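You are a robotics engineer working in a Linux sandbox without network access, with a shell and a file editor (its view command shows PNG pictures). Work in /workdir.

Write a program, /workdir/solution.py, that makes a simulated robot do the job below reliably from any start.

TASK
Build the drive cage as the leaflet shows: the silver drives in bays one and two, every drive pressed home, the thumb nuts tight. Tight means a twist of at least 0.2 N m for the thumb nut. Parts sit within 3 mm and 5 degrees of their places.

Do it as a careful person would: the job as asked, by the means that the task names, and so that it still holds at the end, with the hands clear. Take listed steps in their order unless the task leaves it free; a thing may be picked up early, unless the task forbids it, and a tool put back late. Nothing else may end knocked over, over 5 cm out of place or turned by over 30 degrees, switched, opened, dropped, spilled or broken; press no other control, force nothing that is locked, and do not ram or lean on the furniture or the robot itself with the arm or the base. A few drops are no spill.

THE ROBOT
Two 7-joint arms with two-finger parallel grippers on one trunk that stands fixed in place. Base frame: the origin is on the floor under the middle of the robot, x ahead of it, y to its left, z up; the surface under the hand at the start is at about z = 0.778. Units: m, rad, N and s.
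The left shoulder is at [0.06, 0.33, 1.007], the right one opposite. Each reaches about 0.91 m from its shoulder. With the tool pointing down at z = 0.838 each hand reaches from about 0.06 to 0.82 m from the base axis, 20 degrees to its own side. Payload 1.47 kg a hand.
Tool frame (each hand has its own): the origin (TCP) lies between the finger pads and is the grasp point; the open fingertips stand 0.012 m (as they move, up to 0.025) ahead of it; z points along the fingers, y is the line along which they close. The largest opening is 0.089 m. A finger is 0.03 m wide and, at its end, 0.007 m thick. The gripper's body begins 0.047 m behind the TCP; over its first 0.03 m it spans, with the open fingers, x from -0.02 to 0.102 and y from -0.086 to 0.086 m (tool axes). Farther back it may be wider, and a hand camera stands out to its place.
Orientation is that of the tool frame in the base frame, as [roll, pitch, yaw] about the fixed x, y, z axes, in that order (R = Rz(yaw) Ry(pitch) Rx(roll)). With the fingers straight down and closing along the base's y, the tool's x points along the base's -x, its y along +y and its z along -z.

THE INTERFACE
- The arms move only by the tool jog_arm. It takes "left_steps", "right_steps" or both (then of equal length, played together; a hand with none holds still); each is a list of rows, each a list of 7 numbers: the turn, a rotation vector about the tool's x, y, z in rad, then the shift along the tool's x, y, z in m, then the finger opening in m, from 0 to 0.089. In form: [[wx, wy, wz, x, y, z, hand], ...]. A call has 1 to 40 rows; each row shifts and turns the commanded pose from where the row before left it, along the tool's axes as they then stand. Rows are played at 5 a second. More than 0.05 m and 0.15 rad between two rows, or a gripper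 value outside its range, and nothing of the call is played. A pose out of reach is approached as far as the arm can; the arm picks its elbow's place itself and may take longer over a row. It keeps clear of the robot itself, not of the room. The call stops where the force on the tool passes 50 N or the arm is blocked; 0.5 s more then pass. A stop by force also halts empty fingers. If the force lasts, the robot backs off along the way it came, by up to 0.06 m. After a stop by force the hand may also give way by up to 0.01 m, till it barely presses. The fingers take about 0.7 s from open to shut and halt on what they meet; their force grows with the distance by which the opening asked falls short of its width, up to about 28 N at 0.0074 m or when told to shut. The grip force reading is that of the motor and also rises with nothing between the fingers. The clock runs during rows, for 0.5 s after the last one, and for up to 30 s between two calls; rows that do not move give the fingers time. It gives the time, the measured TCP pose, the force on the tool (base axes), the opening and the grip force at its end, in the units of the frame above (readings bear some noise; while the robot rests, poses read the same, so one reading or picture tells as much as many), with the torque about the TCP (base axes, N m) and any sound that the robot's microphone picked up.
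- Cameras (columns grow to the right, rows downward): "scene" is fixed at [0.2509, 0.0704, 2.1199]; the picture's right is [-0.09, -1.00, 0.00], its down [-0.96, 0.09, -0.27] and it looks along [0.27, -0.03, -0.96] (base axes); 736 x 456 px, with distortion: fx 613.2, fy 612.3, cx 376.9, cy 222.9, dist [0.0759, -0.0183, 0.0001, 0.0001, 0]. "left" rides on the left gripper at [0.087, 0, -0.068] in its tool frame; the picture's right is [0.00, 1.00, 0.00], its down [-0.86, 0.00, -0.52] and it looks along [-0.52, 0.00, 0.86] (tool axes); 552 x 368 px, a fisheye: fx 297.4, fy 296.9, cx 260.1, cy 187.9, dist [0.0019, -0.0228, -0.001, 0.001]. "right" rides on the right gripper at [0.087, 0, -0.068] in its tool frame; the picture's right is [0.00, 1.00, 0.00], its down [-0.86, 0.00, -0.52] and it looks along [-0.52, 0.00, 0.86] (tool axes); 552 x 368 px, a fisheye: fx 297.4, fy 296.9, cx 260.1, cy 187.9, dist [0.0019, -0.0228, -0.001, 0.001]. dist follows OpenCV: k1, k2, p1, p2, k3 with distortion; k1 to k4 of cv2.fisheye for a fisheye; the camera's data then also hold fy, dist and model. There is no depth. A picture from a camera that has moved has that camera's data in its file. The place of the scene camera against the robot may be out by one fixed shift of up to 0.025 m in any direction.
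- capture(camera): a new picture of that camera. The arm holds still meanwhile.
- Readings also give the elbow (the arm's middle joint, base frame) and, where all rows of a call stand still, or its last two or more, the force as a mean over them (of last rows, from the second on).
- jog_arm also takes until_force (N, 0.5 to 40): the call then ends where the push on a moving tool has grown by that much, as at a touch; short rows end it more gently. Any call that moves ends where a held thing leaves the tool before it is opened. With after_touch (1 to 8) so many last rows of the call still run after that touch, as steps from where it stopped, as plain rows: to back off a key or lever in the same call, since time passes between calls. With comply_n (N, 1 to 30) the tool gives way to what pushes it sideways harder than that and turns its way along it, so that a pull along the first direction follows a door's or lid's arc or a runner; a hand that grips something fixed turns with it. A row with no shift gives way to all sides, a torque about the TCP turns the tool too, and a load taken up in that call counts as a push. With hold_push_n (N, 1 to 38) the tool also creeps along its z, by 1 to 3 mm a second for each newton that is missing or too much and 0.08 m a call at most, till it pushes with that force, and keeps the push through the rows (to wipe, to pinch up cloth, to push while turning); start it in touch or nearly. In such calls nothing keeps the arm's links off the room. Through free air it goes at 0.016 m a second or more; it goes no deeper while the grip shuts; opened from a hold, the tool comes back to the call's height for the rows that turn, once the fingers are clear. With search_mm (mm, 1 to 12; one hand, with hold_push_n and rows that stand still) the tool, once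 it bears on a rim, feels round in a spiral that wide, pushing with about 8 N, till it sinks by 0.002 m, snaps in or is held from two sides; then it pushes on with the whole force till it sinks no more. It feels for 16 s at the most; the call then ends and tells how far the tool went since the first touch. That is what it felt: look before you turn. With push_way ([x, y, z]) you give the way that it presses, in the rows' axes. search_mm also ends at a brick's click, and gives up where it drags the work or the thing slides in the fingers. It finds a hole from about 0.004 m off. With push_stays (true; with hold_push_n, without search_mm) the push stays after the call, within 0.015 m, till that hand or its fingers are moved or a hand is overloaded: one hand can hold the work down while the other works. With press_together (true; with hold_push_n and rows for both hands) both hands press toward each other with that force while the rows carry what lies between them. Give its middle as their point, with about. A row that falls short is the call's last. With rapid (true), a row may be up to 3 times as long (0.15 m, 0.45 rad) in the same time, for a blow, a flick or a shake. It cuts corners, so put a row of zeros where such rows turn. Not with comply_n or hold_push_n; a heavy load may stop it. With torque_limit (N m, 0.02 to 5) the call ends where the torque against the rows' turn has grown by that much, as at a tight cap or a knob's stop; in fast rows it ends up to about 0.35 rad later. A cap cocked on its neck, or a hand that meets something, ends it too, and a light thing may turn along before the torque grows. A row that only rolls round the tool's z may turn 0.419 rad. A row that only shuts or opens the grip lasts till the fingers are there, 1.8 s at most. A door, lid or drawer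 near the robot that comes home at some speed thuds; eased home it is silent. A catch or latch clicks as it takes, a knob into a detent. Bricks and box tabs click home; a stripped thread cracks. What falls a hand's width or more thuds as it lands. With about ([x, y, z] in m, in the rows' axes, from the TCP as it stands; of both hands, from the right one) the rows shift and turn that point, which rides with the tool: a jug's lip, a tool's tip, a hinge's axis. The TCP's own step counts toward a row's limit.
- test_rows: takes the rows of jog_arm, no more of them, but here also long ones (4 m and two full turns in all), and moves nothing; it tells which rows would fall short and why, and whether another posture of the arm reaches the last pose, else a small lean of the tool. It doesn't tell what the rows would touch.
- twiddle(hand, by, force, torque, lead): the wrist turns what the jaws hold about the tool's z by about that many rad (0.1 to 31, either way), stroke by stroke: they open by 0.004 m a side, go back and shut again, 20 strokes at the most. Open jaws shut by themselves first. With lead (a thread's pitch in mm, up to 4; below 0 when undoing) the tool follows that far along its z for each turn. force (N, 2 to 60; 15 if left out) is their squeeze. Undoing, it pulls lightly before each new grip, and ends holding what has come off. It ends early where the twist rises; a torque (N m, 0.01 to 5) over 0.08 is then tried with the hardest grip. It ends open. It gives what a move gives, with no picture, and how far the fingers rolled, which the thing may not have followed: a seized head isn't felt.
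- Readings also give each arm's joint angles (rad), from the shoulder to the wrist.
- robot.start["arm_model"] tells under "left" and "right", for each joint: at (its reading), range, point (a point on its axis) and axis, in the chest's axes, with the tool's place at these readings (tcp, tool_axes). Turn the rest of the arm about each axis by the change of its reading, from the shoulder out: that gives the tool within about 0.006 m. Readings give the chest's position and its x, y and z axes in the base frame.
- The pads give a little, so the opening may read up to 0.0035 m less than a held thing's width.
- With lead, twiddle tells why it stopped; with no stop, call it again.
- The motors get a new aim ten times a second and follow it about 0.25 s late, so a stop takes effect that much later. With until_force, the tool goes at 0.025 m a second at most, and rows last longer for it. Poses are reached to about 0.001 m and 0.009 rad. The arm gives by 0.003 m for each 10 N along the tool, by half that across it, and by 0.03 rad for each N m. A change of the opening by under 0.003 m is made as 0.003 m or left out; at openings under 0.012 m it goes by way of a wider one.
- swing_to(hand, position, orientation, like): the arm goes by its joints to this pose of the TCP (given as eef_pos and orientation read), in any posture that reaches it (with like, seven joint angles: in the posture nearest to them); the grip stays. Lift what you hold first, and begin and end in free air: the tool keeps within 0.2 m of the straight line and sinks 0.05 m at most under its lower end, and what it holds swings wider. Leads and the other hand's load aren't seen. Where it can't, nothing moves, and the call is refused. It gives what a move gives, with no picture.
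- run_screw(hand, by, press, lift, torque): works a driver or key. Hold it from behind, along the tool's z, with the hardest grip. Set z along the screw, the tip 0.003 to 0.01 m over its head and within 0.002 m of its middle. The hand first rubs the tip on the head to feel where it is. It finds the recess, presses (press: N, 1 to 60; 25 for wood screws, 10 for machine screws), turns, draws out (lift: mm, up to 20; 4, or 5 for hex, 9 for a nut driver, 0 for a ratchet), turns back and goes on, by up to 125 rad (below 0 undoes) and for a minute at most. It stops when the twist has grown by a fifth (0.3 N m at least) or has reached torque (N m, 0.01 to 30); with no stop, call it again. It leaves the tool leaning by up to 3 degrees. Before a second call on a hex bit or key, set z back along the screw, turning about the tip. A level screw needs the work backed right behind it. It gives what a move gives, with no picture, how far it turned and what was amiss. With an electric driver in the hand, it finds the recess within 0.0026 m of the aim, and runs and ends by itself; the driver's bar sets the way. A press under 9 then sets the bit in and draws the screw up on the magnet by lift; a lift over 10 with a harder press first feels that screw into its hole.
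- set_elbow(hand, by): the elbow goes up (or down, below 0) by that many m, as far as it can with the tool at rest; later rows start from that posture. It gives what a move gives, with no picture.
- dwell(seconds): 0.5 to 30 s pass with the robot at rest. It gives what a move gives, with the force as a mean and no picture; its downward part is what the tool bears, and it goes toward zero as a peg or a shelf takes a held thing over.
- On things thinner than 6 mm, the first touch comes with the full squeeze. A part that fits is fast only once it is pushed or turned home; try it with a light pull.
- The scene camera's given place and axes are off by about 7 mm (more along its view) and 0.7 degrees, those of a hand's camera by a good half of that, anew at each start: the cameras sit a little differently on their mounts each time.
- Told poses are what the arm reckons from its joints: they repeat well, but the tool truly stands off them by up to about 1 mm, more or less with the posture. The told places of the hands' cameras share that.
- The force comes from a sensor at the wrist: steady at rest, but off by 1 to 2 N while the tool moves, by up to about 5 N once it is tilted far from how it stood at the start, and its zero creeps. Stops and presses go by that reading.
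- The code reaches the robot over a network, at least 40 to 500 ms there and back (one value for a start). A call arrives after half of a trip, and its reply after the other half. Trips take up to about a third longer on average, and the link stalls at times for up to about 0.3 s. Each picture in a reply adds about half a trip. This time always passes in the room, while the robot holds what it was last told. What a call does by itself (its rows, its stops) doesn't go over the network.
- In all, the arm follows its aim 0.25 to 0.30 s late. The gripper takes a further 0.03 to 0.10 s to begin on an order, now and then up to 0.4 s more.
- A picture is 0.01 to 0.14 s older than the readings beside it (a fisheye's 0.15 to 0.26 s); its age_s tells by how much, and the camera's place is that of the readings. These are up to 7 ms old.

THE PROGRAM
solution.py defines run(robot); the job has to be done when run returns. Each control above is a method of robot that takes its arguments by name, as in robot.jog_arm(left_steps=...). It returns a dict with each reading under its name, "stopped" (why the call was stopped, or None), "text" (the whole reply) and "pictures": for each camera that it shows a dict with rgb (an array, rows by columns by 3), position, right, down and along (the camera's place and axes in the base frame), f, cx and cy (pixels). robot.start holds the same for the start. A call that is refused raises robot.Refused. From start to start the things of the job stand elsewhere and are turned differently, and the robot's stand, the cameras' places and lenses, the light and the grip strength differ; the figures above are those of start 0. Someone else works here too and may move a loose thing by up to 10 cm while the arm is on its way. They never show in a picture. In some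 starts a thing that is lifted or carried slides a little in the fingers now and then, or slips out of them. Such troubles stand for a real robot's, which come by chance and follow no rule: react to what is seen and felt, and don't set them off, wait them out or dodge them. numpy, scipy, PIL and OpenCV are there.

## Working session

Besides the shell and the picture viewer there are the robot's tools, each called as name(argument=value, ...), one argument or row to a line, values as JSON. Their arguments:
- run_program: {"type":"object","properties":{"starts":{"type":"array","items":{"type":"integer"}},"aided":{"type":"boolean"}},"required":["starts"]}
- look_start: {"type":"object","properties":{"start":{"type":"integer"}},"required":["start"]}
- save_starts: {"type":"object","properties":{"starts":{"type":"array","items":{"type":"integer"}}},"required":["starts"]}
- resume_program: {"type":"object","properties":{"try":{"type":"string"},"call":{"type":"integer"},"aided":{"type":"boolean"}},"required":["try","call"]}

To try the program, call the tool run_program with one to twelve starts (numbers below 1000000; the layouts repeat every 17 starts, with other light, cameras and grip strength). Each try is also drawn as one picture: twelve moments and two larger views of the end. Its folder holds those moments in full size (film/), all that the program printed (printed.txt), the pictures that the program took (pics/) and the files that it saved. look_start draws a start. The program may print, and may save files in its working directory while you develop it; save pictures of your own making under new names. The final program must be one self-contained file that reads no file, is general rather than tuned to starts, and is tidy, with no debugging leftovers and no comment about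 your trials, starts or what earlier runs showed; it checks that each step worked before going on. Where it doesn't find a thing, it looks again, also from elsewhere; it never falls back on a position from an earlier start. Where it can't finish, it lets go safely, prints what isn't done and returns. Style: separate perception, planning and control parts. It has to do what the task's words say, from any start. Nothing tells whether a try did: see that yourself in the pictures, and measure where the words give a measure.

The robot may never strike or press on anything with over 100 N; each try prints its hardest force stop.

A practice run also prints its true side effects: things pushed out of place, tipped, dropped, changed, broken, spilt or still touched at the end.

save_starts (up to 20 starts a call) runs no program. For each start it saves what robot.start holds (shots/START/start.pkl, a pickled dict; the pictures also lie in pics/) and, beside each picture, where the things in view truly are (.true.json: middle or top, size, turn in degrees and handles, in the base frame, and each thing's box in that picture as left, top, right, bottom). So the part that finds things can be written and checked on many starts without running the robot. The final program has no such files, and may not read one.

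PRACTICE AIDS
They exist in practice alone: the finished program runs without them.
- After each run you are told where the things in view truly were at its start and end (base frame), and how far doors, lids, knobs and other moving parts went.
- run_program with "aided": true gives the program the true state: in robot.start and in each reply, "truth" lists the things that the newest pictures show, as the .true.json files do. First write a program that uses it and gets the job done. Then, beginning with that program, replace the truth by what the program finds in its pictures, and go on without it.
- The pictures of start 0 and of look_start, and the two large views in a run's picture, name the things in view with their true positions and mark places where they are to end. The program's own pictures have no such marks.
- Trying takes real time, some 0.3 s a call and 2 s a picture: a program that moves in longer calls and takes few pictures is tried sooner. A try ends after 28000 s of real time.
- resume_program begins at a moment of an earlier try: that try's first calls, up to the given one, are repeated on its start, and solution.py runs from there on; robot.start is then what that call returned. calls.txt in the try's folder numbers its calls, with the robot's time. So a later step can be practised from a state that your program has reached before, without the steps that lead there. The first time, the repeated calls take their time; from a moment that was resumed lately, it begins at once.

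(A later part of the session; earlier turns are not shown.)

```bash
cd /workdir; cat src/50_choices.py
```

```text
# ----------------------------------------------------------------------------
# Planning: which hand, which grip, and from where to look
# ----------------------------------------------------------------------------

SURVEY_OPENING = 60
ARRIVAL = 22
STEEPEST = 70

# Where the left camera is aimed to survey the table (x, y, distance, azimuth, elevation); the right one mirrors it.
VANTAGES = [(400, 330, 340, 0, 71), (540, 400, 340, 30, 74), (680, 300, 340, 0, 84), (790, 100, 380, 0, 107),
            (640, 40, 340, 0, 84), (520, 0, 320, 70, 69), (380, 30, 340, 0, 74), (520, 120, 320, -70, 69)]


def fitting_grips(kind):
    """The grips with which a part can be fitted: either way round, and leaning where that is allowed."""
    tips = shift(z=fingertip(kind.grip.width))
    return [Grip(raised(kind.grip.pose @ spin @ tips @ turn(Y, lean) @ inverse(tips), 15 * abs(np.sin(np.radians(lean)))),
                 kind.grip.width) for lean in kind.leans for spin in spins(180)]


def loose_grips(part):
    """Pinches from above on any one solid box of a part, however it lies: the surest hold first."""
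    hull, symmetries, found = part.shape.hull, KINDS[part.name].symmetries, []
    solids = zip(part.shape.boxes.poses, hull.halves)
    pad = np.array(list(itertools.product((-12, -6, 0, 6, 12), [0], -np.arange(0.5, 30))))
    for (box, half), axis, angle in itertools.product(solids, range(3), range(0, 360, 15)):
        frame = box @ make_pose(np.roll(np.eye(3), axis - 1, axis=0))
        across, width, along = 2 * np.roll(half, 1 - axis)
        lean = min(180 - tilt_of(part.pose @ symmetry @ frame @ turn(Y, angle)) for symmetry in symmetries)
        if width > 82 or lean > STEEPEST:
            continue
        places = [np.linspace(1 - size / 2, size / 2 - 1, 7) if size > 8 else [-size / 2 - 5, 0.8 - size / 2, size / 2 - 0.8, size / 2 + 5]
                  for size in (across, along)]
        for x, z in itertools.product(*places):
            tips = frame @ shift(x, 0, z) @ turn(Y, angle)
            touching = Boxes([box], [half]).distances(apply(tips, pad))[0] == 0
            if touching.sum() < 5:
                continue
            pose = drawn_back(tips, fingertip(width))
            lever = np.linalg.norm(apply(tips, pad[touching].mean(0)) - part.shape.middle())
            for play in (12, 6, 3):
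                if (hand_boxes(width + 1.5) + hand_boxes(min(width + play, 89))).moved(pose).gap(hull, 1) > 0.3:
                    cost = (lever + lean) / 40 + 0.4 / np.sqrt(touching.mean()) + 3 / play
                    found += [(cost, Grip(pose @ spin, width, play, -pad[touching, 2].min() < 6)) for spin in spins(180)]
                    break
    slants = NUT_SLANTS if part.name == "nut" and tilt_of(part.pose) > 60 else []
    return slants + [grip for _, grip in sorted(found, key=lambda entry: entry[0])]


def between_hands(taking, middle, outward):
    """In the giving hand's frame: a frame at a part's middle, with the two wrists above it to the left and right."""
    left = unit(taking[:3, 2] - Z) * outward
    up = unit(np.cross(np.cross(left, -taking[:3, 2] - Z + 1e-3 * X), left))
    return make_pose(np.c_[np.cross(left, up), left, up], middle)


class Pick:
    """A hand with a grip, and the tool's poses at the part and short of it."""

    def __init__(self, arm, grip, pose, hover, joints):
        self.arm, self.grip, self.pose, self.hover, self.joints = arm, grip, pose, hover, joints


class Planner:
    """Makes the choices that depend on where things are. Until there is a scene it keeps high over the table."""

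    TABLE = Boxes.spanning(((150, 1100), (-800, 900), (-50, 0)))
    UNSEEN = Boxes.spanning(((150, 1100), (-800, 900), (0, 140)), ((790, 1100), (-400, 400), (0, 270)))

    def __init__(self, arms):
        self.arms, self.scene, self.lost, self.unknown = arms, None, None, Boxes()
        self.at_home = {arm: (hand_boxes(89).moved(arm.home)
                              + arm.kinematics.links(arm.kinematics.solve(arm.home))).grown(25) for arm in arms}

    def other(self, arm):
        return besides(self.arms, arm)[0]

    def obstacles(self, *left_out):
        """The table, the things on it, and the room's wall at its right end, with room for the elbow to lean."""
        edge = -520 if self.scene is None else self.scene.named("wall rack")[0].pose[1, 3] - 425
        wall = Boxes.spanning(((100, 1100), (edge - 100, edge), (0, 900)),
                              ((-500, 100), (edge - 100, edge + Kinematics.LEAN), (0, 900)))
        room = self.TABLE + self.unknown + wall
        return room + (self.UNSEEN if self.scene is None else hull_of(self.scene.others(self.lost, *left_out)))

    def beware_of(self, thing, height=0):
        """Keeps the hands above that height round where a lost thing was; with None, nothing is lost any more."""
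        self.lost, self.unknown = thing, Boxes()
        if thing is not None:
            x, y, _ = apply(thing.pose, thing.shape.middle())
            self.unknown = Boxes.spanning(((x - 110, x + 110), (y - 110, y + 110), (0, height)))

    def space(self, arm, opening):
        other = self.other(arm)
        obstacles = self.obstacles() + other.boxes().grown(0 if other.held else 15)
        return Space(arm.kinematics, arm.body() + hand_boxes(opening), obstacles)

    def can_straighten(self, arm):
        """Whether there is room to swing the joints to their upright posture for the present pose."""
        kinematics, space = arm.kinematics, self.space(arm, arm.opening)
        upright, here = kinematics.solve(arm.target), inverse(kinematics.forward(arm.joints)[0]) @ arm.target
        if upright is None:
            return False
        postures = np.linspace(arm.joints, upright, 12)
        gaps = [kinematics.links(joints).gap(space.obstacles, 5) for joints in postures]
        return min(gaps) > gaps[0] - 5 and space.gap([kinematics.forward(joints)[0] @ here for joints in postures]) > 7

    def route(self, arm, goal, opening):
        space = self.space(arm, opening)
        if arm.held is None:
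            return Router(space).route(arm.target, arm.joints, goal, 42)
        load = arm.held.hull().corners().mean((0, 1))
        return Router(space, load, hull_of(self.scene.things)).route(arm.target, arm.joints, goal, 30)

    def vantages(self, arm, offset):
        poses = [aim(arm.camera, np.array([x - offset, (y - offset) * arm.outward, 0]), distance,
                     (azimuth + offset / 2) * arm.outward, elevation) for x, y, distance, azimuth, elevation in VANTAGES]
        space = Space(arm.kinematics, hand_boxes(SURVEY_OPENING), self.obstacles())
        return [pose for pose in poses if space.admits(pose) is not None]

    def reach_for(self, arm, part, grip, pose):
        """A pick at that tool pose, if the open hand can get there along its fingers."""
        hand = hand_boxes(grip.opening) + hand_boxes(grip.width)
        space = Space(arm.kinematics, hand, self.obstacles(part) + self.at_home[self.other(arm)], 0.8)
        if space.gap(pose) < space.margin:
            return None
        everything = self.obstacles()
        for back in range(40, 130, 10):
            if hand.moved(drawn_back(pose, back)).gap(everything) > 10:
                way = [drawn_back(pose, back * share) for share in (0, 0.25, 0.5, 0.75, 1)]
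                joints = space.admits(*way) if space.joints(raised(pose, 40)) is not None else None
                return None if joints is None else Pick(arm, grip, pose, drawn_back(pose, back), joints)
        return None

    def lowest_release(self, part, seated, width):
        """The lowest pose over the seated one at which the fingers have room to let go."""
        hand, obstacles = hand_boxes(width) + hand_boxes(width + 6), self.obstacles(part)
        for height in range(110):
            if hand.moved(raised(seated, height)).gap(obstacles, 3) > 1.2:
                return raised(seated, height)
        return raised(seated, 110)

    def strain(self, arm, *postures):
        """How awkward it is to go through these joint angles."""
        ease = min(arm.kinematics.ease(joints) for joints in postures)
        turning = np.abs(np.diff([joints[6] for joints in postures])).sum()
        return (4 * max(0.5 - ease, 0) + 0.15 * turning
                + sum(0.1 * abs(joints[6]) + 2 * max(joints[0], 0) for joints in postures))

    def placing(self, arm, part, seat, held, width):
        """The seat turned the easiest way for a part held so, with the joints there; None if it cannot go in."""
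        kind, found = KINDS[part.name], []
        space = Space(arm.kinematics, hand_boxes(width), self.obstacles(part) + self.at_home[self.other(arm)], 1.0)
        for symmetry in kind.symmetries:
            seated = self.scene.cage.pose @ seat @ symmetry @ inverse(held)
            if tilt_of(seated) < 130 or arm.kinematics.solve(seated) is None:
                continue
            release = self.lowest_release(part, seated, width)
            joints = space.admits(release, raised(seated, kind.entry + ARRIVAL - seat[2, 3]))
            if joints is not None and (release - seated)[2, 3] + seat[2, 3] < min(kind.engaged, seat[2, 3] + 45):
                found.append((seat @ symmetry, joints))
        return min(found, key=lambda way: self.strain(arm, way[1]), default=None)

    def direct_pick(self, part, seat):
        """The easiest pick after which the same hand can fit the part."""
        kind, options = KINDS[part.name], []
        for arm, grip in itertools.product(self.arms, fitting_grips(kind)):
            picks = [self.reach_for(arm, part, grip, part.pose @ symmetry @ grip.pose) for symmetry in kind.symmetries]
            placing = any(picks) and self.placing(arm, part, seat, inverse(grip.pose), grip.width)
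            if placing:
                options += [(self.strain(arm, pick.joints, placing[1]) + (180 - tilt_of(grip.pose)) / 15, pick)
                            for pick in filter(None, picks)]
        return min(options, key=lambda option: option[0])[1] if options else None

    def loose_picks(self, part):
        arms = sorted(self.arms, key=lambda arm: apart(arm.home, part.pose)[0])
        for grip, arm in itertools.product(loose_grips(part), arms):
            poses = [part.pose @ symmetry @ grip.pose for symmetry in KINDS[part.name].symmetries]
            picks = [self.reach_for(arm, part, grip, pose) for pose in poses if 180 - tilt_of(pose) < STEEPEST]
            if any(picks):
                yield min(filter(None, picks), key=lambda pick: self.strain(arm, pick.joints) - tilt_of(pick.pose) / 10)

    def loose_pick(self, part, seat):
        """A pick of any sort: for choice one after which the part can be fitted or passed to the other hand."""
        tried = []
        for pick in itertools.islice(self.loose_picks(part), 80):
            hold = pick.arm, part, seat, inverse(pick.grip.pose), pick.grip.width
            if self.placing(*hold) or self.meeting(*hold):
                return pick
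            tried.append(pick)
        if not tried:
            raise Trouble(f"neither hand can take the {part.name} where it lies")
        return tried[0]

    def resting_place(self, arm, part):
        """The tool's pose that leaves the held part on the bare table, face down, turned and with room all round."""
        level, things = levelled(part.shape, arm.pose @ part.pose), hull_of(self.scene.others(part))
        level = shift(*-apply(level, part.shape.middle())[:2]) @ level
        spots = np.array(list(itertools.product(range(280, 601, 20), range(-360, 401, 20), [5])))
        costs = (np.linalg.norm(spots[:, :2] - arm.pose[:2, 3], axis=1) + np.linalg.norm(spots[:, :2] - (450, 0), axis=1)
                 + 10 * np.maximum(140 - things.distances(spots).min(0), 0))
        space = Space(arm.kinematics, arm.body(), self.obstacles(part) + self.at_home[self.other(arm)])
        for spot, yaw in itertools.product(spots[np.argsort(costs)[:150]], (90, -90, 45, -45, 0)):
            pose = shift(*spot[:2]) @ turn(Z, yaw) @ level @ inverse(part.pose)
            if space.admits(raised(pose, 45)) is not None and space.joints(pose) is not None:
                return pose
        raise Trouble(f"there is no room to put the {part.name} down")

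    def meeting_places(self, part):
        """Frames in which the hands may meet: low, over the bare table and with the wrists up for choice."""
        things = hull_of(self.scene.others(part))
        spots = np.array(list(itertools.product(range(300, 601, 50), range(-200, 201, 50), (90, 140, 190))))
        risks = spots[:, 2] / 60 + 5 * np.clip(1 - things.distances(spots * [1, 1, 0] + 5 * Z).min(0) / 120, 0, 1) + np.abs(spots[:, 1]) / 200
        turns = itertools.product((0, -30, 30), (0, -30, 30, -60, 60, -90, 90, -135, 135, 180), (0, -20, 20))
        places = [(risk + np.abs(angles).sum() / 40, spot, angles) for angles in turns for spot, risk in zip(spots, risks)]
        return [shift(*spot) @ turn(Z, yaw) @ turn(Y, pitch) @ turn(X, roll)
                for _, spot, (yaw, pitch, roll) in sorted(places, key=lambda place: place[0])[:3000]]

    def meeting(self, giver, part, seat, held, width):
        """The pose at which a hand can offer a part held so, and the other hand's pick there; None if there is none."""
        taker, kind, takings = self.other(giver), KINDS[part.name], []
        giving_hand = hand_boxes(width) + hand_boxes(min(width + 10, 89))
        for grip in (Grip(drawn_back(grip.pose, short), grip.width) for short in (0, 2.5) for grip in fitting_grips(kind)):
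            hand = hand_boxes(grip.opening) + hand_boxes(grip.width)
            poses = [held @ symmetry @ grip.pose for symmetry in kind.symmetries]
            poses = [pose for pose in poses if hand.moved([drawn_back(pose, back) for back in (0, 25, 50)]).gap(giving_hand) > 2.5]
            if poses and len(takings) < 4 and self.placing(taker, part, seat, inverse(grip.pose), grip.width):
                takings += [(grip, pose, between_hands(pose, apply(held, part.shape.middle()), giver.outward)) for pose in poses]
        obstacles = self.obstacles(part)
        giving = Space(giver.kinematics, giving_hand + part.shape.hull.moved(held), obstacles, 22)
        for place, (grip, taking, frame) in itertools.product(self.meeting_places(part) if takings else (), takings):
            offer = place @ inverse(frame)
            pose, hover = offer @ taking, drawn_back(offer @ taking, 50)
            joints = giving.admits(offer, drawn_back(offer, 40))
            if joints is not None and giver.kinematics.ease(joints) > 0.2:
                space = Space(taker.kinematics, hand_boxes(grip.opening), obstacles + giver.kinematics.links(joints).grown(10), 15)
                joints = space.admits(pose, hover)
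                if joints is not None and taker.kinematics.ease(joints) > 0.2:
                    return offer, Pick(taker, grip, pose, hover, joints)
        return None

    def clear_above(self, arm, body):
        """The pose straight above at which a body on the tool is clear of everything."""
        obstacles = self.obstacles()
        for height in range(0, 260, 4):
            pose = raised(arm.target, height)
            if body.moved(pose).gap(obstacles) > 10 or arm.kinematics.solve(raised(pose, 8), arm.joints) is None:
                break
        return pose

    def upright(self, point, opening, part):
        """The arm and the pose, fingers down, with which a point on the cage is reached most easily."""
        options = []
        for arm, heading in itertools.product(self.arms, range(0, 360, 15)):
            pose = tool_pose(point, heading)
            joints = Space(arm.kinematics, hand_boxes(opening), self.obstacles(part), 1.0).admits(pose, raised(pose, 40))
            if joints is not None:
                away = np.array(apart(arm.target, pose)) @ (0.005, 0.02)
                options.append((self.strain(arm, joints) + away, arm, pose))
        if not options:
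            raise Trouble(f"neither hand reaches the {part.name} in the cage")
        return min(options, key=lambda option: option[0])[1:]

    def viewpoints(self, arm, target, swing):
        """Poses from which a hand's camera sees the target from several sides, as near as there is room."""
        space = Space(arm.kinematics, hand_boxes(89), self.obstacles() + self.at_home[self.other(arm)], 12)
        for azimuth, elevation in ((0, 50), (60, 45), (120, 45), (180, 55), (-60, 55), (-120, 55), (90, 80)):
            for distance in range(240, 460, 40):
                poses = [aim(arm.camera, target, distance, (azimuth + swing) * arm.outward, elevation, spin)
                         for spin in range(0, 360, 45)]
                options = [(self.strain(arm, joints), pose)
                           for pose in poses for joints in [space.admits(pose)] if joints is not None]
                if options:
                    yield min(options, key=lambda option: option[0])[1]
                    break

    def watching(self, arm, worker, poses, target):
        """Poses from which the idle hand sees the target from the side, while the other works at these poses."""
        working = hand_boxes(30).moved(poses)
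        for pose in poses:
            working += worker.kinematics.links(worker.kinematics.solve(pose))
        space = Space(arm.kinematics, hand_boxes(89), self.obstacles() + working.grown(25), 12)
        closing = np.degrees(np.arctan2(*poses[0][1::-1, 1]))

        def cost(choice):
            distance, azimuth, elevation, spin = choice
            askew = abs((azimuth - closing + 90) % 180 - 90)
            return (abs(askew - 25) / 25 + (elevation - 30) / 15 + (distance - 250) / 50 + abs(spin) / 60
                    + abs(azimuth - 70 * arm.outward) / 100)

        choices = itertools.product((250, 285, 330), np.arange(0, 181, 15) * arm.outward, (30, 42), (0, -45, 45, -90, 90))
        for choice in sorted(choices, key=cost):
            pose = aim(arm.camera, target, *choice)
            eye = apply(pose, arm.camera.pose[:3, 3])
            joints = None if hand_boxes(30).moved(poses[0]).hide(eye, target[None]).any() else space.admits(pose)
            if joints is not None and arm.kinematics.ease(joints) > 0.25:
                yield pose

    def site(self):
        """Where the cage is best built: before the robot, its numbers toward it, with room all round."""
        floor = self.scene.cage
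        plate = Boxes.spanning(((-76, 76), (-58, 58), (0, 130)))
        wishes = [(thing.hull(), 70 if "rack" in thing.name else 55) for thing in self.scene.others(floor)]
        middle = np.array([self.scene.named("divider rack")[0].pose[0, 3] / 2 + 170, 0])

        def cost(pose):
            crowding = sum(max(wish - plate.moved(pose).gap(hull, wish), 0) ** 2 for hull, wish in wishes)
            return crowding / 4 + np.linalg.norm(pose[:2, 3] - middle) + 3 * abs(yaw_of(pose) + 90)

        sites = [shift(x, y) @ turn(Z, -90) for x in range(330, 531, 15) for y in range(-150, 181, 15)]
        best = min(sites, key=cost)
        return floor.pose if cost(floor.pose) < cost(best) + 70 else best

    def floor_picks(self, site):
        """The picks by a rod with which the floor can be set on the site, the easiest first."""
        floor, options = self.scene.cage, []
        for arm, (x, y), spin in itertools.product(self.arms, RODS, spins(180)):
            grip = Grip(tool_pose((x, y, 107), np.degrees(np.arctan2(y, x)) + 90) @ spin, 4.3)
            pick = self.reach_for(arm, floor, grip, floor.pose @ grip.pose)
            placing = self.reach_for(arm, floor, grip, site @ grip.pose)
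            if pick and placing:
                options.append((self.strain(arm, pick.joints, placing.joints), pick))
        return [pick for _, pick in sorted(options, key=lambda option: option[0])]
```

```bash
cd /workdir; cat src/60_control.py
```

```text
# ----------------------------------------------------------------------------
# Control: the robot's calls
# ----------------------------------------------------------------------------

class Arm:
    """One arm with its gripper and camera. target is the pose last commanded, pose the one measured."""

    SLIDE = 14

    def __init__(self, rig, side):
        self.rig, self.side, self.held, self.camera = rig, side, None, None
        self.outward = 1 if side == "left" else -1
        self.home = tool_pose((300, 40 + 420 * self.outward, 290))
        self.read(rig.robot.start)
        self.target, self.opening = self.pose, min(self.width, 89.0)
        self.kinematics = Kinematics(rig.robot.start, side)

    def read(self, reply):
        value = lambda name: np.array(reply[f"{self.side}_{name}"], float)
        rotation = Rotation.from_euler("xyz", value("orientation")).as_matrix()
        self.pose = make_pose(rotation, value("eef_pos") * 1000 - TABLE_HEIGHT * Z)
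        self.width, self.joints = float(value("width")) * 1000, value("joint angles")
        self.force = value("wrist_force")

    def body(self):
        """Boxes round the hand and what it holds, in the tool frame."""
        return hand_boxes(self.width) + self.load()

    def load(self):
        """Boxes round the held part, and round where it would be if it slid down in the fingers."""
        if self.held is None:
            return Boxes()
        return self.held.hull().moved([shift(), shift(*-self.SLIDE * self.target[2, :3])])

    def hold(self, part, grip):
        self.held, part.holder, part.pose = part, self.side, inverse(grip.pose)

    def part_with(self):
        """Counts the held part as no longer in this hand."""
        part, self.held = self.held, None
        part.holder, part.pose = None, self.pose @ part.pose
        return part

    def boxes(self):
        return self.body().moved(self.pose) + self.kinematics.links(self.joints)

    def play(self, poses, opening=None, rest=0, **options):
        """Leads the tool through the poses and then rests for some rows. Tells why it stopped, if it did."""
        if opening is not None:
            self.opening = float(np.clip(opening, 0, 89))
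        poses = [self.target, *poses]
        poses += poses[-1:] * rest
        changes = [difference(a, b) for a, b in zip(poses, poses[1:])]
        rows = [[*change[3:].tolist(), *(change[:3] / 1000).tolist(), self.opening / 1000] for change in changes]
        stopped = None
        for first in range(0, len(rows), 40):
            stopped = self.rig.call("jog_arm", **{f"{self.side}_steps": rows[first:first + 40]}, **options)["stopped"]
            if stopped:
                break
        self.target = poses[-1]
        distance, angle = apart(self.target, self.pose)
        if stopped or distance > 6 or (rest > 1 and angle > 0.8):
            #D if not stopped and not options: log('  resync',self.side,'%.1f %.1f'%(distance,angle))
            self.target = self.pose
        elif rest > 1 and distance > 1.5:
            #D if not options: log('  sync',self.side,'%.1f %.1f'%(distance,angle))
            self.target = make_pose(self.target[:3, :3], self.pose[:3, 3])
        if self.held is not None and (self.width < self.opening + 1 or "left the tool" in (stopped or "")):
            raise Lost(self.part_with(), f"slipped out of the {self.side} hand")
        return stopped

    def feel_in(self, reach):
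        """Feels round with a part that bears on a rim, and lets it sink where it finds its way."""
        self.play([], rest=40, hold_push_n=6, search_mm=reach, push_way=(-self.pose[2, :3]).tolist())
        self.target = self.pose

    def swing(self, pose):
        """Goes by the joints to a pose, where the elbow ends upright."""
        self.rig.call("swing_to", hand=self.side, like=self.kinematics.solve(pose).tolist(),
                      position=((pose[:3, 3] + TABLE_HEIGHT * Z) / 1000).tolist(),
                      orientation=Rotation.from_matrix(pose[:3, :3]).as_euler("xyz").tolist())
        #D if apart(pose,self.pose)[0]>2: log('  swing err',self.side,apart(pose,self.pose))
        self.target = pose if apart(pose, self.pose)[0] < 6 else self.pose

    def raise_elbow(self):
        self.rig.call("set_elbow", hand=self.side, by=0.15)
        self.target = self.pose

    def roll(self, end, opening, **options):
        """Turns the tool about its fingers' line, till the wrist stands so many rad clockwise from its middle."""
        tool, _, axes = self.kinematics.forward(self.joints)
        angle = end - self.joints[6] * np.sign(axes[6] @ tool[:3, 2])
        count = int(abs(angle) / 0.4) + 1
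        return self.play([self.target @ turn(Z, np.degrees(angle) * step / count) for step in range(1, count + 1)],
                         opening, **options)

    def twiddle(self, **arguments):
        """Tells whether the twist rose to the torque asked for."""
        self.rig.call("twiddle", hand=self.side, **arguments)
        self.target, self.opening = self.pose, self.width
        return "rose to the torque" in self.rig.text

    def look(self):
        picture = self.rig.call("capture", camera=self.side)["pictures"][self.side]
        self.camera = self.camera or Camera(self.side, picture, self.pose)
        arms = self.rig.arms.values()
        hands = sum((hand_boxes(arm.width).moved(arm.pose) for arm in arms), Boxes())
        return View(self.camera, picture, {arm.side: arm.pose for arm in arms}, hands)


class Rig:
    """The robot with both arms, which take their readings from every reply."""

    def __init__(self, robot):
        self.robot, self.text = robot, ""
        self.arms = {side: Arm(self, side) for side in ("left", "right")}

    def heard(self):
        """The sounds in the last reply."""
        return [line for line in self.text.splitlines() if line.startswith("heard")]

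    def call(self, name, **arguments):
        try:
            reply = getattr(self.robot, name)(**arguments)
        except self.robot.Refused as refusal:
            raise Trouble(f"{name} was refused: {refusal}") from refusal
        for arm in self.arms.values():
            if f"{arm.side}_eef_pos" in reply:
                arm.read(reply)
        self.text = reply["text"]
        return reply
```

```bash
cd /workdir; cat src/80_job.py
```

```text
# ----------------------------------------------------------------------------
# The job
# ----------------------------------------------------------------------------

class Builder:
    def __init__(self, robot):
        self.rig = Rig(robot)
        self.arms = list(self.rig.arms.values())
        self.planner = Planner(self.arms)
        self.scene, self.steps, self.rounds = None, list(LEAFLET), 0

    # Moving about

    def straighten(self, arm):
        """Brings an elbow that has strayed back upright, with the tool staying where it is."""
        stray = arm.kinematics.stray(arm.joints)
        if stray > 0.6 and self.planner.can_straighten(arm):
            #D log('  straighten',arm.side,'%.1f'%stray,arm.joints)
            with contextlib.suppress(Trouble):
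                arm.swing(arm.target)
        if arm.kinematics.stray(arm.joints) > 1.3:
            #D log('  elbow',arm.side,'%.1f'%arm.kinematics.stray(arm.joints),arm.joints)
            arm.raise_elbow()

    def go(self, arm, goal, opening):
        """Takes a free way to the goal, and tells whether there is one."""
        if (np.array(apart(arm.target, goal)) < (0.5, 0.3)).all() and opening == arm.opening:
            return True
        #D t0=_time.time()
        route = self.planner.route(arm, goal, opening)
        if route is None:
            #D log('  no way',arm.side,fmt(goal))
            return False
        #D n=len(route)
        while route:
            self.straighten(arm)
            stretch = arm.kinematics.upright_stretch(arm.joints, route)
            route = route[len(stretch):]
            if arm.play(stretch, opening, rest=0 if route else 3):
                raise Trouble(f"the {arm.side} arm was stopped on its way")
        #D log('  move',arm.side,fmt(goal),n,'rows %.1fs'%(_time.time()-t0),'err %.1f'%apart(goal,arm.pose)[0],arm.joints)
        return True

    def reach(self, arm, goal, opening):
        """The same, but the other arm goes home if it is in the way."""
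        other = self.planner.other(arm)
        return self.go(arm, goal, opening) or (other.held is None and self.go(other, other.home, other.opening)
                                               and self.go(arm, goal, opening))

    def move(self, arm, goal, opening=None):
        if not self.reach(arm, goal, arm.opening if opening is None else opening):
            raise Trouble(f"the {arm.side} hand finds no free way")

    def rise(self, arm):
        """Goes straight up till the hand and what it holds are clear. Tells why it stopped, if it did."""
        pose = self.planner.clear_above(arm, arm.load() if arm.held else arm.body())
        return arm.play(creep(arm.target, pose, 5), until_force=20)

    def withdraw(self, arm):
        """Draws the empty fingers back along their length till they are clear."""
        hand, obstacles = hand_boxes(arm.width), self.planner.obstacles() + self.planner.other(arm).boxes()
        for back in range(30, 150, 10):
            if hand.moved(drawn_back(arm.target, back)).gap(obstacles) > 14:
                break
        arm.play(glide(arm.target, drawn_back(arm.target, back), 15), rest=3)

    # Looking

    def look_from(self, viewpoints, opening, *arguments):
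        """Takes a picture at each of the viewpoints that an empty hand can get to."""
        views = []
        for arm in self.arms:
            self.move(self.planner.other(arm), self.planner.other(arm).home)
            for pose in () if arm.held else viewpoints(arm, *arguments):
                if self.go(arm, pose, opening):
                    views.append(arm.look())
        return views

    def survey(self):
        for arm in self.arms:
            arm.play(glide(arm.target, at_height(arm.target, 350)), SURVEY_OPENING)
        views = []
        for arm in self.arms:
            arm.swing(arm.home)
            arm.play([], rest=3)
            views.append(arm.look())
        for offset in (0, 50):
            views += self.look_from(self.planner.vantages, SURVEY_OPENING, offset)
            survey = Survey(views, SURVEY_OPENING)
            if not survey.missing():
                self.scene = self.planner.scene = Scene(survey.itemised())
                return
        raise Trouble("not found: " + ", ".join(survey.missing()))

    def look_round(self, thing, seat):
        """Looks at where a thing is thought to be, from many sides, and again at any doubtful find."""
        views = []
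        for needed in (0.4, 0.3):
            self.rounds += 1
            middle = apply(thing.pose, thing.shape.middle())[:2]
            views += self.look_from(self.planner.viewpoints, 89, np.r_[middle, 30], 23 * self.rounds % 60 - 30)
            #D log('LOCATE',thing.name,fmt(thing.pose),len(views)); note_locate(thing,seat,len(views))
            if self.scene.locate(views, thing, seat, (middle - 200, middle + 200)) > needed:
                #D log('FOUND',thing.name,fmt(thing.pose),truth_near(thing))
                return True
        return False

    def look_for(self, thing, seat):
        """Seeks a lost thing where it was and then all over the table, with the hands out of where it might be."""
        last, height = thing.pose, thing.hull().corners()[..., 2].max()
        self.planner.beware_of(thing, height)
        for arm in self.arms:
            self.rise(arm)
        while height > 20 and any(arm.boxes().gap(self.planner.unknown) < 9 for arm in self.arms):
            height -= 10
            self.planner.beware_of(thing, height)
        if not self.look_round(thing, seat):
            views = self.look_from(self.planner.vantages, 89, 23 * self.rounds % 60)
            #D log('WHOLE TABLE',thing.name,len(views))
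            if self.scene.locate(views, thing, seat, TABLE_AREA) < 0.2 or not self.look_round(thing, seat):
                thing.pose = last
                raise Trouble(f"the {thing.name} is not to be seen")
        self.planner.beware_of(None)

    # Taking and leaving parts

    def grasp(self, part, pick):
        """Shuts the fingers on a part, after a last look at it."""
        arm, giver = pick.arm, self.planner.other(pick.arm)
        self.move(arm, pick.hover, pick.grip.opening)
        relative = inverse(giver.pose @ part.pose if part.holder else part.pose) @ pick.pose
        views = [arm.look(), giver.look()] if part.holder else [arm.look()]
        self.scene.confirm(views, part)
        pose = part.pose_in(views[0]) @ relative
        hover = pose @ inverse(pick.pose) @ pick.hover
        advance = max(fingertip(pick.grip.width) - fingertip(pick.grip.opening), 0)
        way = [*glide(arm.target, hover), *creep(hover, pose, 4)]
        if pick.grip.shallow:
            way += creep(pose, drawn_back(pose, -advance - 4), 1.5)
        stopped = arm.play(way, until_force=4 if pick.grip.shallow else 6)
        if not stopped or difference(pose, arm.pose)[2] > -4:
            #D log('  at',difference(pose,arm.pose)[:3],bool(stopped))
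            arm.play([drawn_back(arm.pose, advance)] if stopped else [], rest=1)
            arm.play([], pick.grip.width - 11, rest=1)
            #D log('  grip',part.name,arm.width,arm.force)
            if -3.5 < arm.width - pick.grip.width < 6:
                return
            arm.play([], pick.grip.opening, rest=1)
        arm.play(glide(arm.target, hover))
        raise Lost(part, "was missed by the fingers")

    def take(self, part, pick):
        self.grasp(part, pick)
        pick.arm.hold(part, pick.grip)
        if self.rise(pick.arm):
            self.let_go(pick.arm)
            raise Lost(part, "is caught on something")

    def let_go(self, arm, gap=6):
        arm.part_with()
        arm.play([], arm.width + gap, rest=1)
        self.withdraw(arm)

    def put_down(self, arm, pose):
        """Sets the held part on the table, with the tool about at that pose."""
        self.move(arm, raised(pose, 45))
        arm.play(creep(arm.target, raised(pose, -4), 3), until_force=6)
        self.let_go(arm, 12)

    def hand_over(self, giver, part, seat):
        """Passes a part to the other hand so that it can be fitted, or else lays it down to be taken afresh."""
        meeting = self.planner.meeting(giver, part, seat, part.pose, giver.width)
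        if meeting is None:
            self.put_down(giver, self.planner.resting_place(giver, part))
            raise Lost(part, "had to be put down")
        offer, pick = meeting
        #D log('HAND OVER',fmt(offer),fmt(pick.pose))
        self.move(pick.arm, pick.arm.home)
        self.move(giver, offer)
        pick.pose, pick.hover = (giver.pose @ inverse(offer) @ pose for pose in (pick.pose, pick.hover))
        self.grasp(part, pick)
        giver.held = None
        pick.arm.hold(part, pick.grip)
        giver.play([], giver.width + 10, rest=1)
        self.withdraw(giver)
        self.move(giver, giver.home)

    # Fitting a part

    def watch(self, worker, part, seat, held):
        """Brings the other hand to where it sees the part go in."""
        kind, watcher = KINDS[part.name], self.planner.other(worker)
        seated = self.scene.cage.pose @ seat @ inverse(held)
        poses = [raised(seated, kind.entry + ARRIVAL - seat[2, 3]), self.planner.lowest_release(part, seated, kind.grip.width)]
        target = apply(self.scene.cage.pose, (*seat[:2, 3] * (part.name == "nut"), kind.entry))
        for pose in itertools.islice(self.planner.watching(watcher, worker, poses, target), 8):
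            if (np.array(apart(watcher.target, pose)) < (8, 3)).all() or self.reach(watcher, pose, 89):
                return watcher
        raise Trouble("there is no room for the second hand to watch")

    def fetch(self, part, seat):
        pick = self.planner.direct_pick(part, seat)
        if pick is None:
            pick = self.planner.loose_pick(part, seat)
        else:
            held = inverse(pick.grip.pose)
            way = self.planner.placing(pick.arm, part, seat, held, pick.grip.width)[0]
            self.scene.confirm([self.watch(pick.arm, part, way, held).look()], self.scene.cage)
        #D log('PART',part.name,pick.arm.side,fmt(pick.pose),'%.1f'%pick.grip.width,pick.grip.opening,pick.grip.shallow)
        self.take(part, pick)

    def tool_for(self, part, seat, height):
        """The tool's pose that has the held part over its seat, its underside at that height."""
        return self.scene.cage.pose @ at_height(seat, height) @ inverse(part.pose)

    def height_of(self, arm, part):
        return (inverse(self.scene.cage.pose) @ arm.pose @ part.pose)[2, 3]

    def line_up(self, arm, part, seat):
        watcher, height = self.watch(arm, part, seat, part.pose), KINDS[part.name].entry + 4
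        for _ in range(4):
            self.scene.measure_held([arm.look(), watcher.look()], part)
            goal = self.tool_for(part, seat, height)
            #D log('  line up',difference(arm.pose,goal)*[1,1,1,57,57,57])
            close = (np.array(apart(at_height(arm.pose, goal[2, 3]), goal)) < (1.5, 1)).all() and apart(arm.pose, goal)[0] < 4
            arm.play(glide(arm.target, goal, 6), rest=2, until_force=8)
            if close:
                return

    def lower(self, arm, part, height, stride, **options):
        """Lowers the held part toward a height. Tells why it stopped, if it did."""
        stopped = arm.play(creep(arm.target, raised(arm.target, height - self.height_of(arm, part)), stride), **options)
        #D log('  lower',part.name,'%.1f'%self.height_of(arm,part),'%.1f'%height,arm.force,bool(stopped))
        return stopped

    def enter(self, arm, part):
        """Lowers the lined-up part till its guides have it, feeling round where it catches. Tells whether they have."""
        engaged = KINDS[part.name].engaged
        for _ in range(3):
            if self.lower(arm, part, engaged - 2, 2, until_force=5) and self.height_of(arm, part) > engaged:
                arm.feel_in(3)
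                #D log('  search','%.1f'%self.height_of(arm,part))
            if self.height_of(arm, part) < engaged + 0.5:
                return True
            if self.height_of(arm, part) > KINDS[part.name].entry - 3:
                break
        return False

    def insert(self, arm, part, seat):
        kind = KINDS[part.name]
        self.move(arm, self.tool_for(part, seat, kind.entry + ARRIVAL))
        for _ in range(3):
            self.line_up(arm, part, seat)
            if self.enter(arm, part):
                break
            self.lower(arm, part, kind.entry + 4, 3, until_force=8)
        else:
            raise Trouble(f"the {part.name} does not go in")
        seated = raised(arm.target, seat[2, 3] - self.height_of(arm, part))
        release = seat[2, 3] + (self.planner.lowest_release(part, seated, arm.width) - seated)[2, 3]
        if part.name != "nut":
            self.lower(arm, part, release, 4, until_force=8, comply_n=2)
        arm.target = arm.pose
        self.let_go(arm)
        self.scene.find_in_guides([arm.look(), self.planner.other(arm).look()], part, seat)

    def press(self, part, seat):
        """Presses a part home with the shut fingers, and feels that it sits at its height.

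        One that stands proud is rubbed till it sinks; so is the cover, which may hang on one rod unnoticed.
        """
        kind, standing = KINDS[part.name], max((inverse(self.scene.cage.pose @ seat) @ part.pose)[2, 3], 0)
        point = apply(self.scene.cage.pose @ seat, kind.press) + fingertip(0) * Z
        arm, over = self.planner.upright(point + (standing + 12) * Z, 0, part)
        self.move(arm, over, 0)
        touched = arm.play(creep(over, at_height(over, point[2] - 5), 2.5), until_force=3)
        #D log('  touch','%.1f'%(arm.pose[2,3]-point[2]),arm.force,self.rig.heard())
        for attempt in range(3 if touched else 0):
            if attempt:
                arm.feel_in(2)
            arm.play([], rest=10, hold_push_n=kind.force)
            #D log('  press','%.1f'%(arm.pose[2,3]-point[2]),arm.force,self.rig.heard())
            if arm.pose[2, 3] < point[2] + 2 and (attempt or part.name != "cover"):
                break
        height, arm.target = arm.pose[2, 3] - point[2], arm.pose
        self.withdraw(arm)
        if not touched or abs(height) > 2.8:
            raise Lost(part, "does not sit at its height")

    def screw_down(self, nut, seat):
        """Runs a nut down its rod, stroke by stroke, and tightens it."""
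        point = apply(self.scene.cage.pose @ at_height(seat, seat[2, 3] + 28), np.zeros(3))
        arm, over = self.planner.upright(point + 25 * Z, 36, nut)
        self.move(self.planner.other(arm), self.planner.other(arm).home)
        self.move(arm, over, 36)
        if arm.play(creep(over, raised(over, -25), 4), until_force=5):
            raise Lost(nut, "is in the fingers' way")
        for _ in range(14):
            arm.roll(-2.2, 34)
            arm.play([], 0, rest=1)
            #D log('  stroke',arm.width,arm.force,arm.pose[:3,3]-point)
            if abs(arm.width - KINDS["nut"].grip.width) > 3:
                raise Lost(nut, "is not between the fingers")
            if arm.roll(2.2, 0, torque_limit=0.12):
                break
            arm.play([], 34, rest=1)
        tight = arm.twiddle(by=5, lead=0.8, torque=0.28)
        #D log('  twiddle',self.rig.text[-160:].replace('\n',' '))
        arm.play([], 36, rest=1)
        self.withdraw(arm)
        self.scene.find_in_guides([arm.look()], nut, seat)
        if not tight:
            raise Trouble("the nut is not tight")

    # The steps

    def set_floor(self):
        floor, site = self.scene.cage, self.planner.site()
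        #D log('SITE',fmt(floor.pose),'->',fmt(site))
        picks = [] if site is floor.pose else self.planner.floor_picks(site)
        if picks:
            self.take(floor, picks[0])
            self.put_down(picks[0].arm, site @ picks[0].grip.pose)
            floor.pose = site
            self.scene.confirm([picks[0].arm.look()], floor)

    def fit(self, part, seat):
        """Takes a part on from wherever it is till it is fast in its seat."""
        while not self.scene.is_in_guides(part, seat):
            if part.holder is None:
                self.fetch(part, seat)
            arm = self.rig.arms[part.holder]
            placing = self.planner.placing(arm, part, seat, part.pose, arm.width)
            if placing is None:
                self.hand_over(arm, part, seat)
            else:
                self.insert(arm, part, placing[0])
        (self.screw_down if part.name == "nut" else self.press)(part, seat)
        self.scene.absorb(part, seat)

    def persist(self, step, *arguments):
        """Tries a step again after trouble, having first looked for what was lost."""
        lost = None
        for _ in range(8):
            try:
                if lost is not None:
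                    self.look_for(lost, arguments[1] if lost in arguments[:1] else None)
                    lost = None
                return step(*arguments)
            except Trouble as trouble:
                #D log('TROUBLE',trouble)
                print(f"Trying again: {trouble}.")
                if isinstance(trouble, Lost) and trouble.thing.holder is None:
                    lost = trouble.thing
        raise Trouble("no further try is left")

    def build(self):
        self.survey()
        self.persist(self.set_floor)
        while self.steps:
            name, seat = self.steps[0]
            part = min(self.scene.named(name), key=lambda part: apart(part.pose, self.scene.cage.pose)[0])
            self.persist(self.fit, part, seat)
            del self.steps[0]

    def retire(self):
        """Sets down whatever is still held, on the bare table if it can, and takes the hands clear."""
        for arm in self.arms:
            with contextlib.suppress(Trouble):
                if arm.held is not None:
                    self.put_down(arm, self.planner.resting_place(arm, arm.held))
            with contextlib.suppress(Trouble):
                if arm.held is not None:
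                    arm.play(creep(arm.target, at_height(arm.target, 10), 4), until_force=5)
                    self.let_go(arm)
        for arm in self.arms:
            with contextlib.suppress(Trouble):
                self.rise(arm)
                self.move(arm, arm.home)


def run(robot):
    builder = Builder(robot)
    try:
        builder.build()
        print("The cage is built, with its drives pressed home and its nuts tight.")
    except Exception as error:
        #D import traceback; log('GAVE UP',traceback.format_exc())
        left = Counter(name for name, _ in builder.steps)
        print(f"Stopping: {error}. Not fitted: " + ", ".join(f"{name} ({count})" for name, count in left.items()) + ".")
    builder.retire()
```

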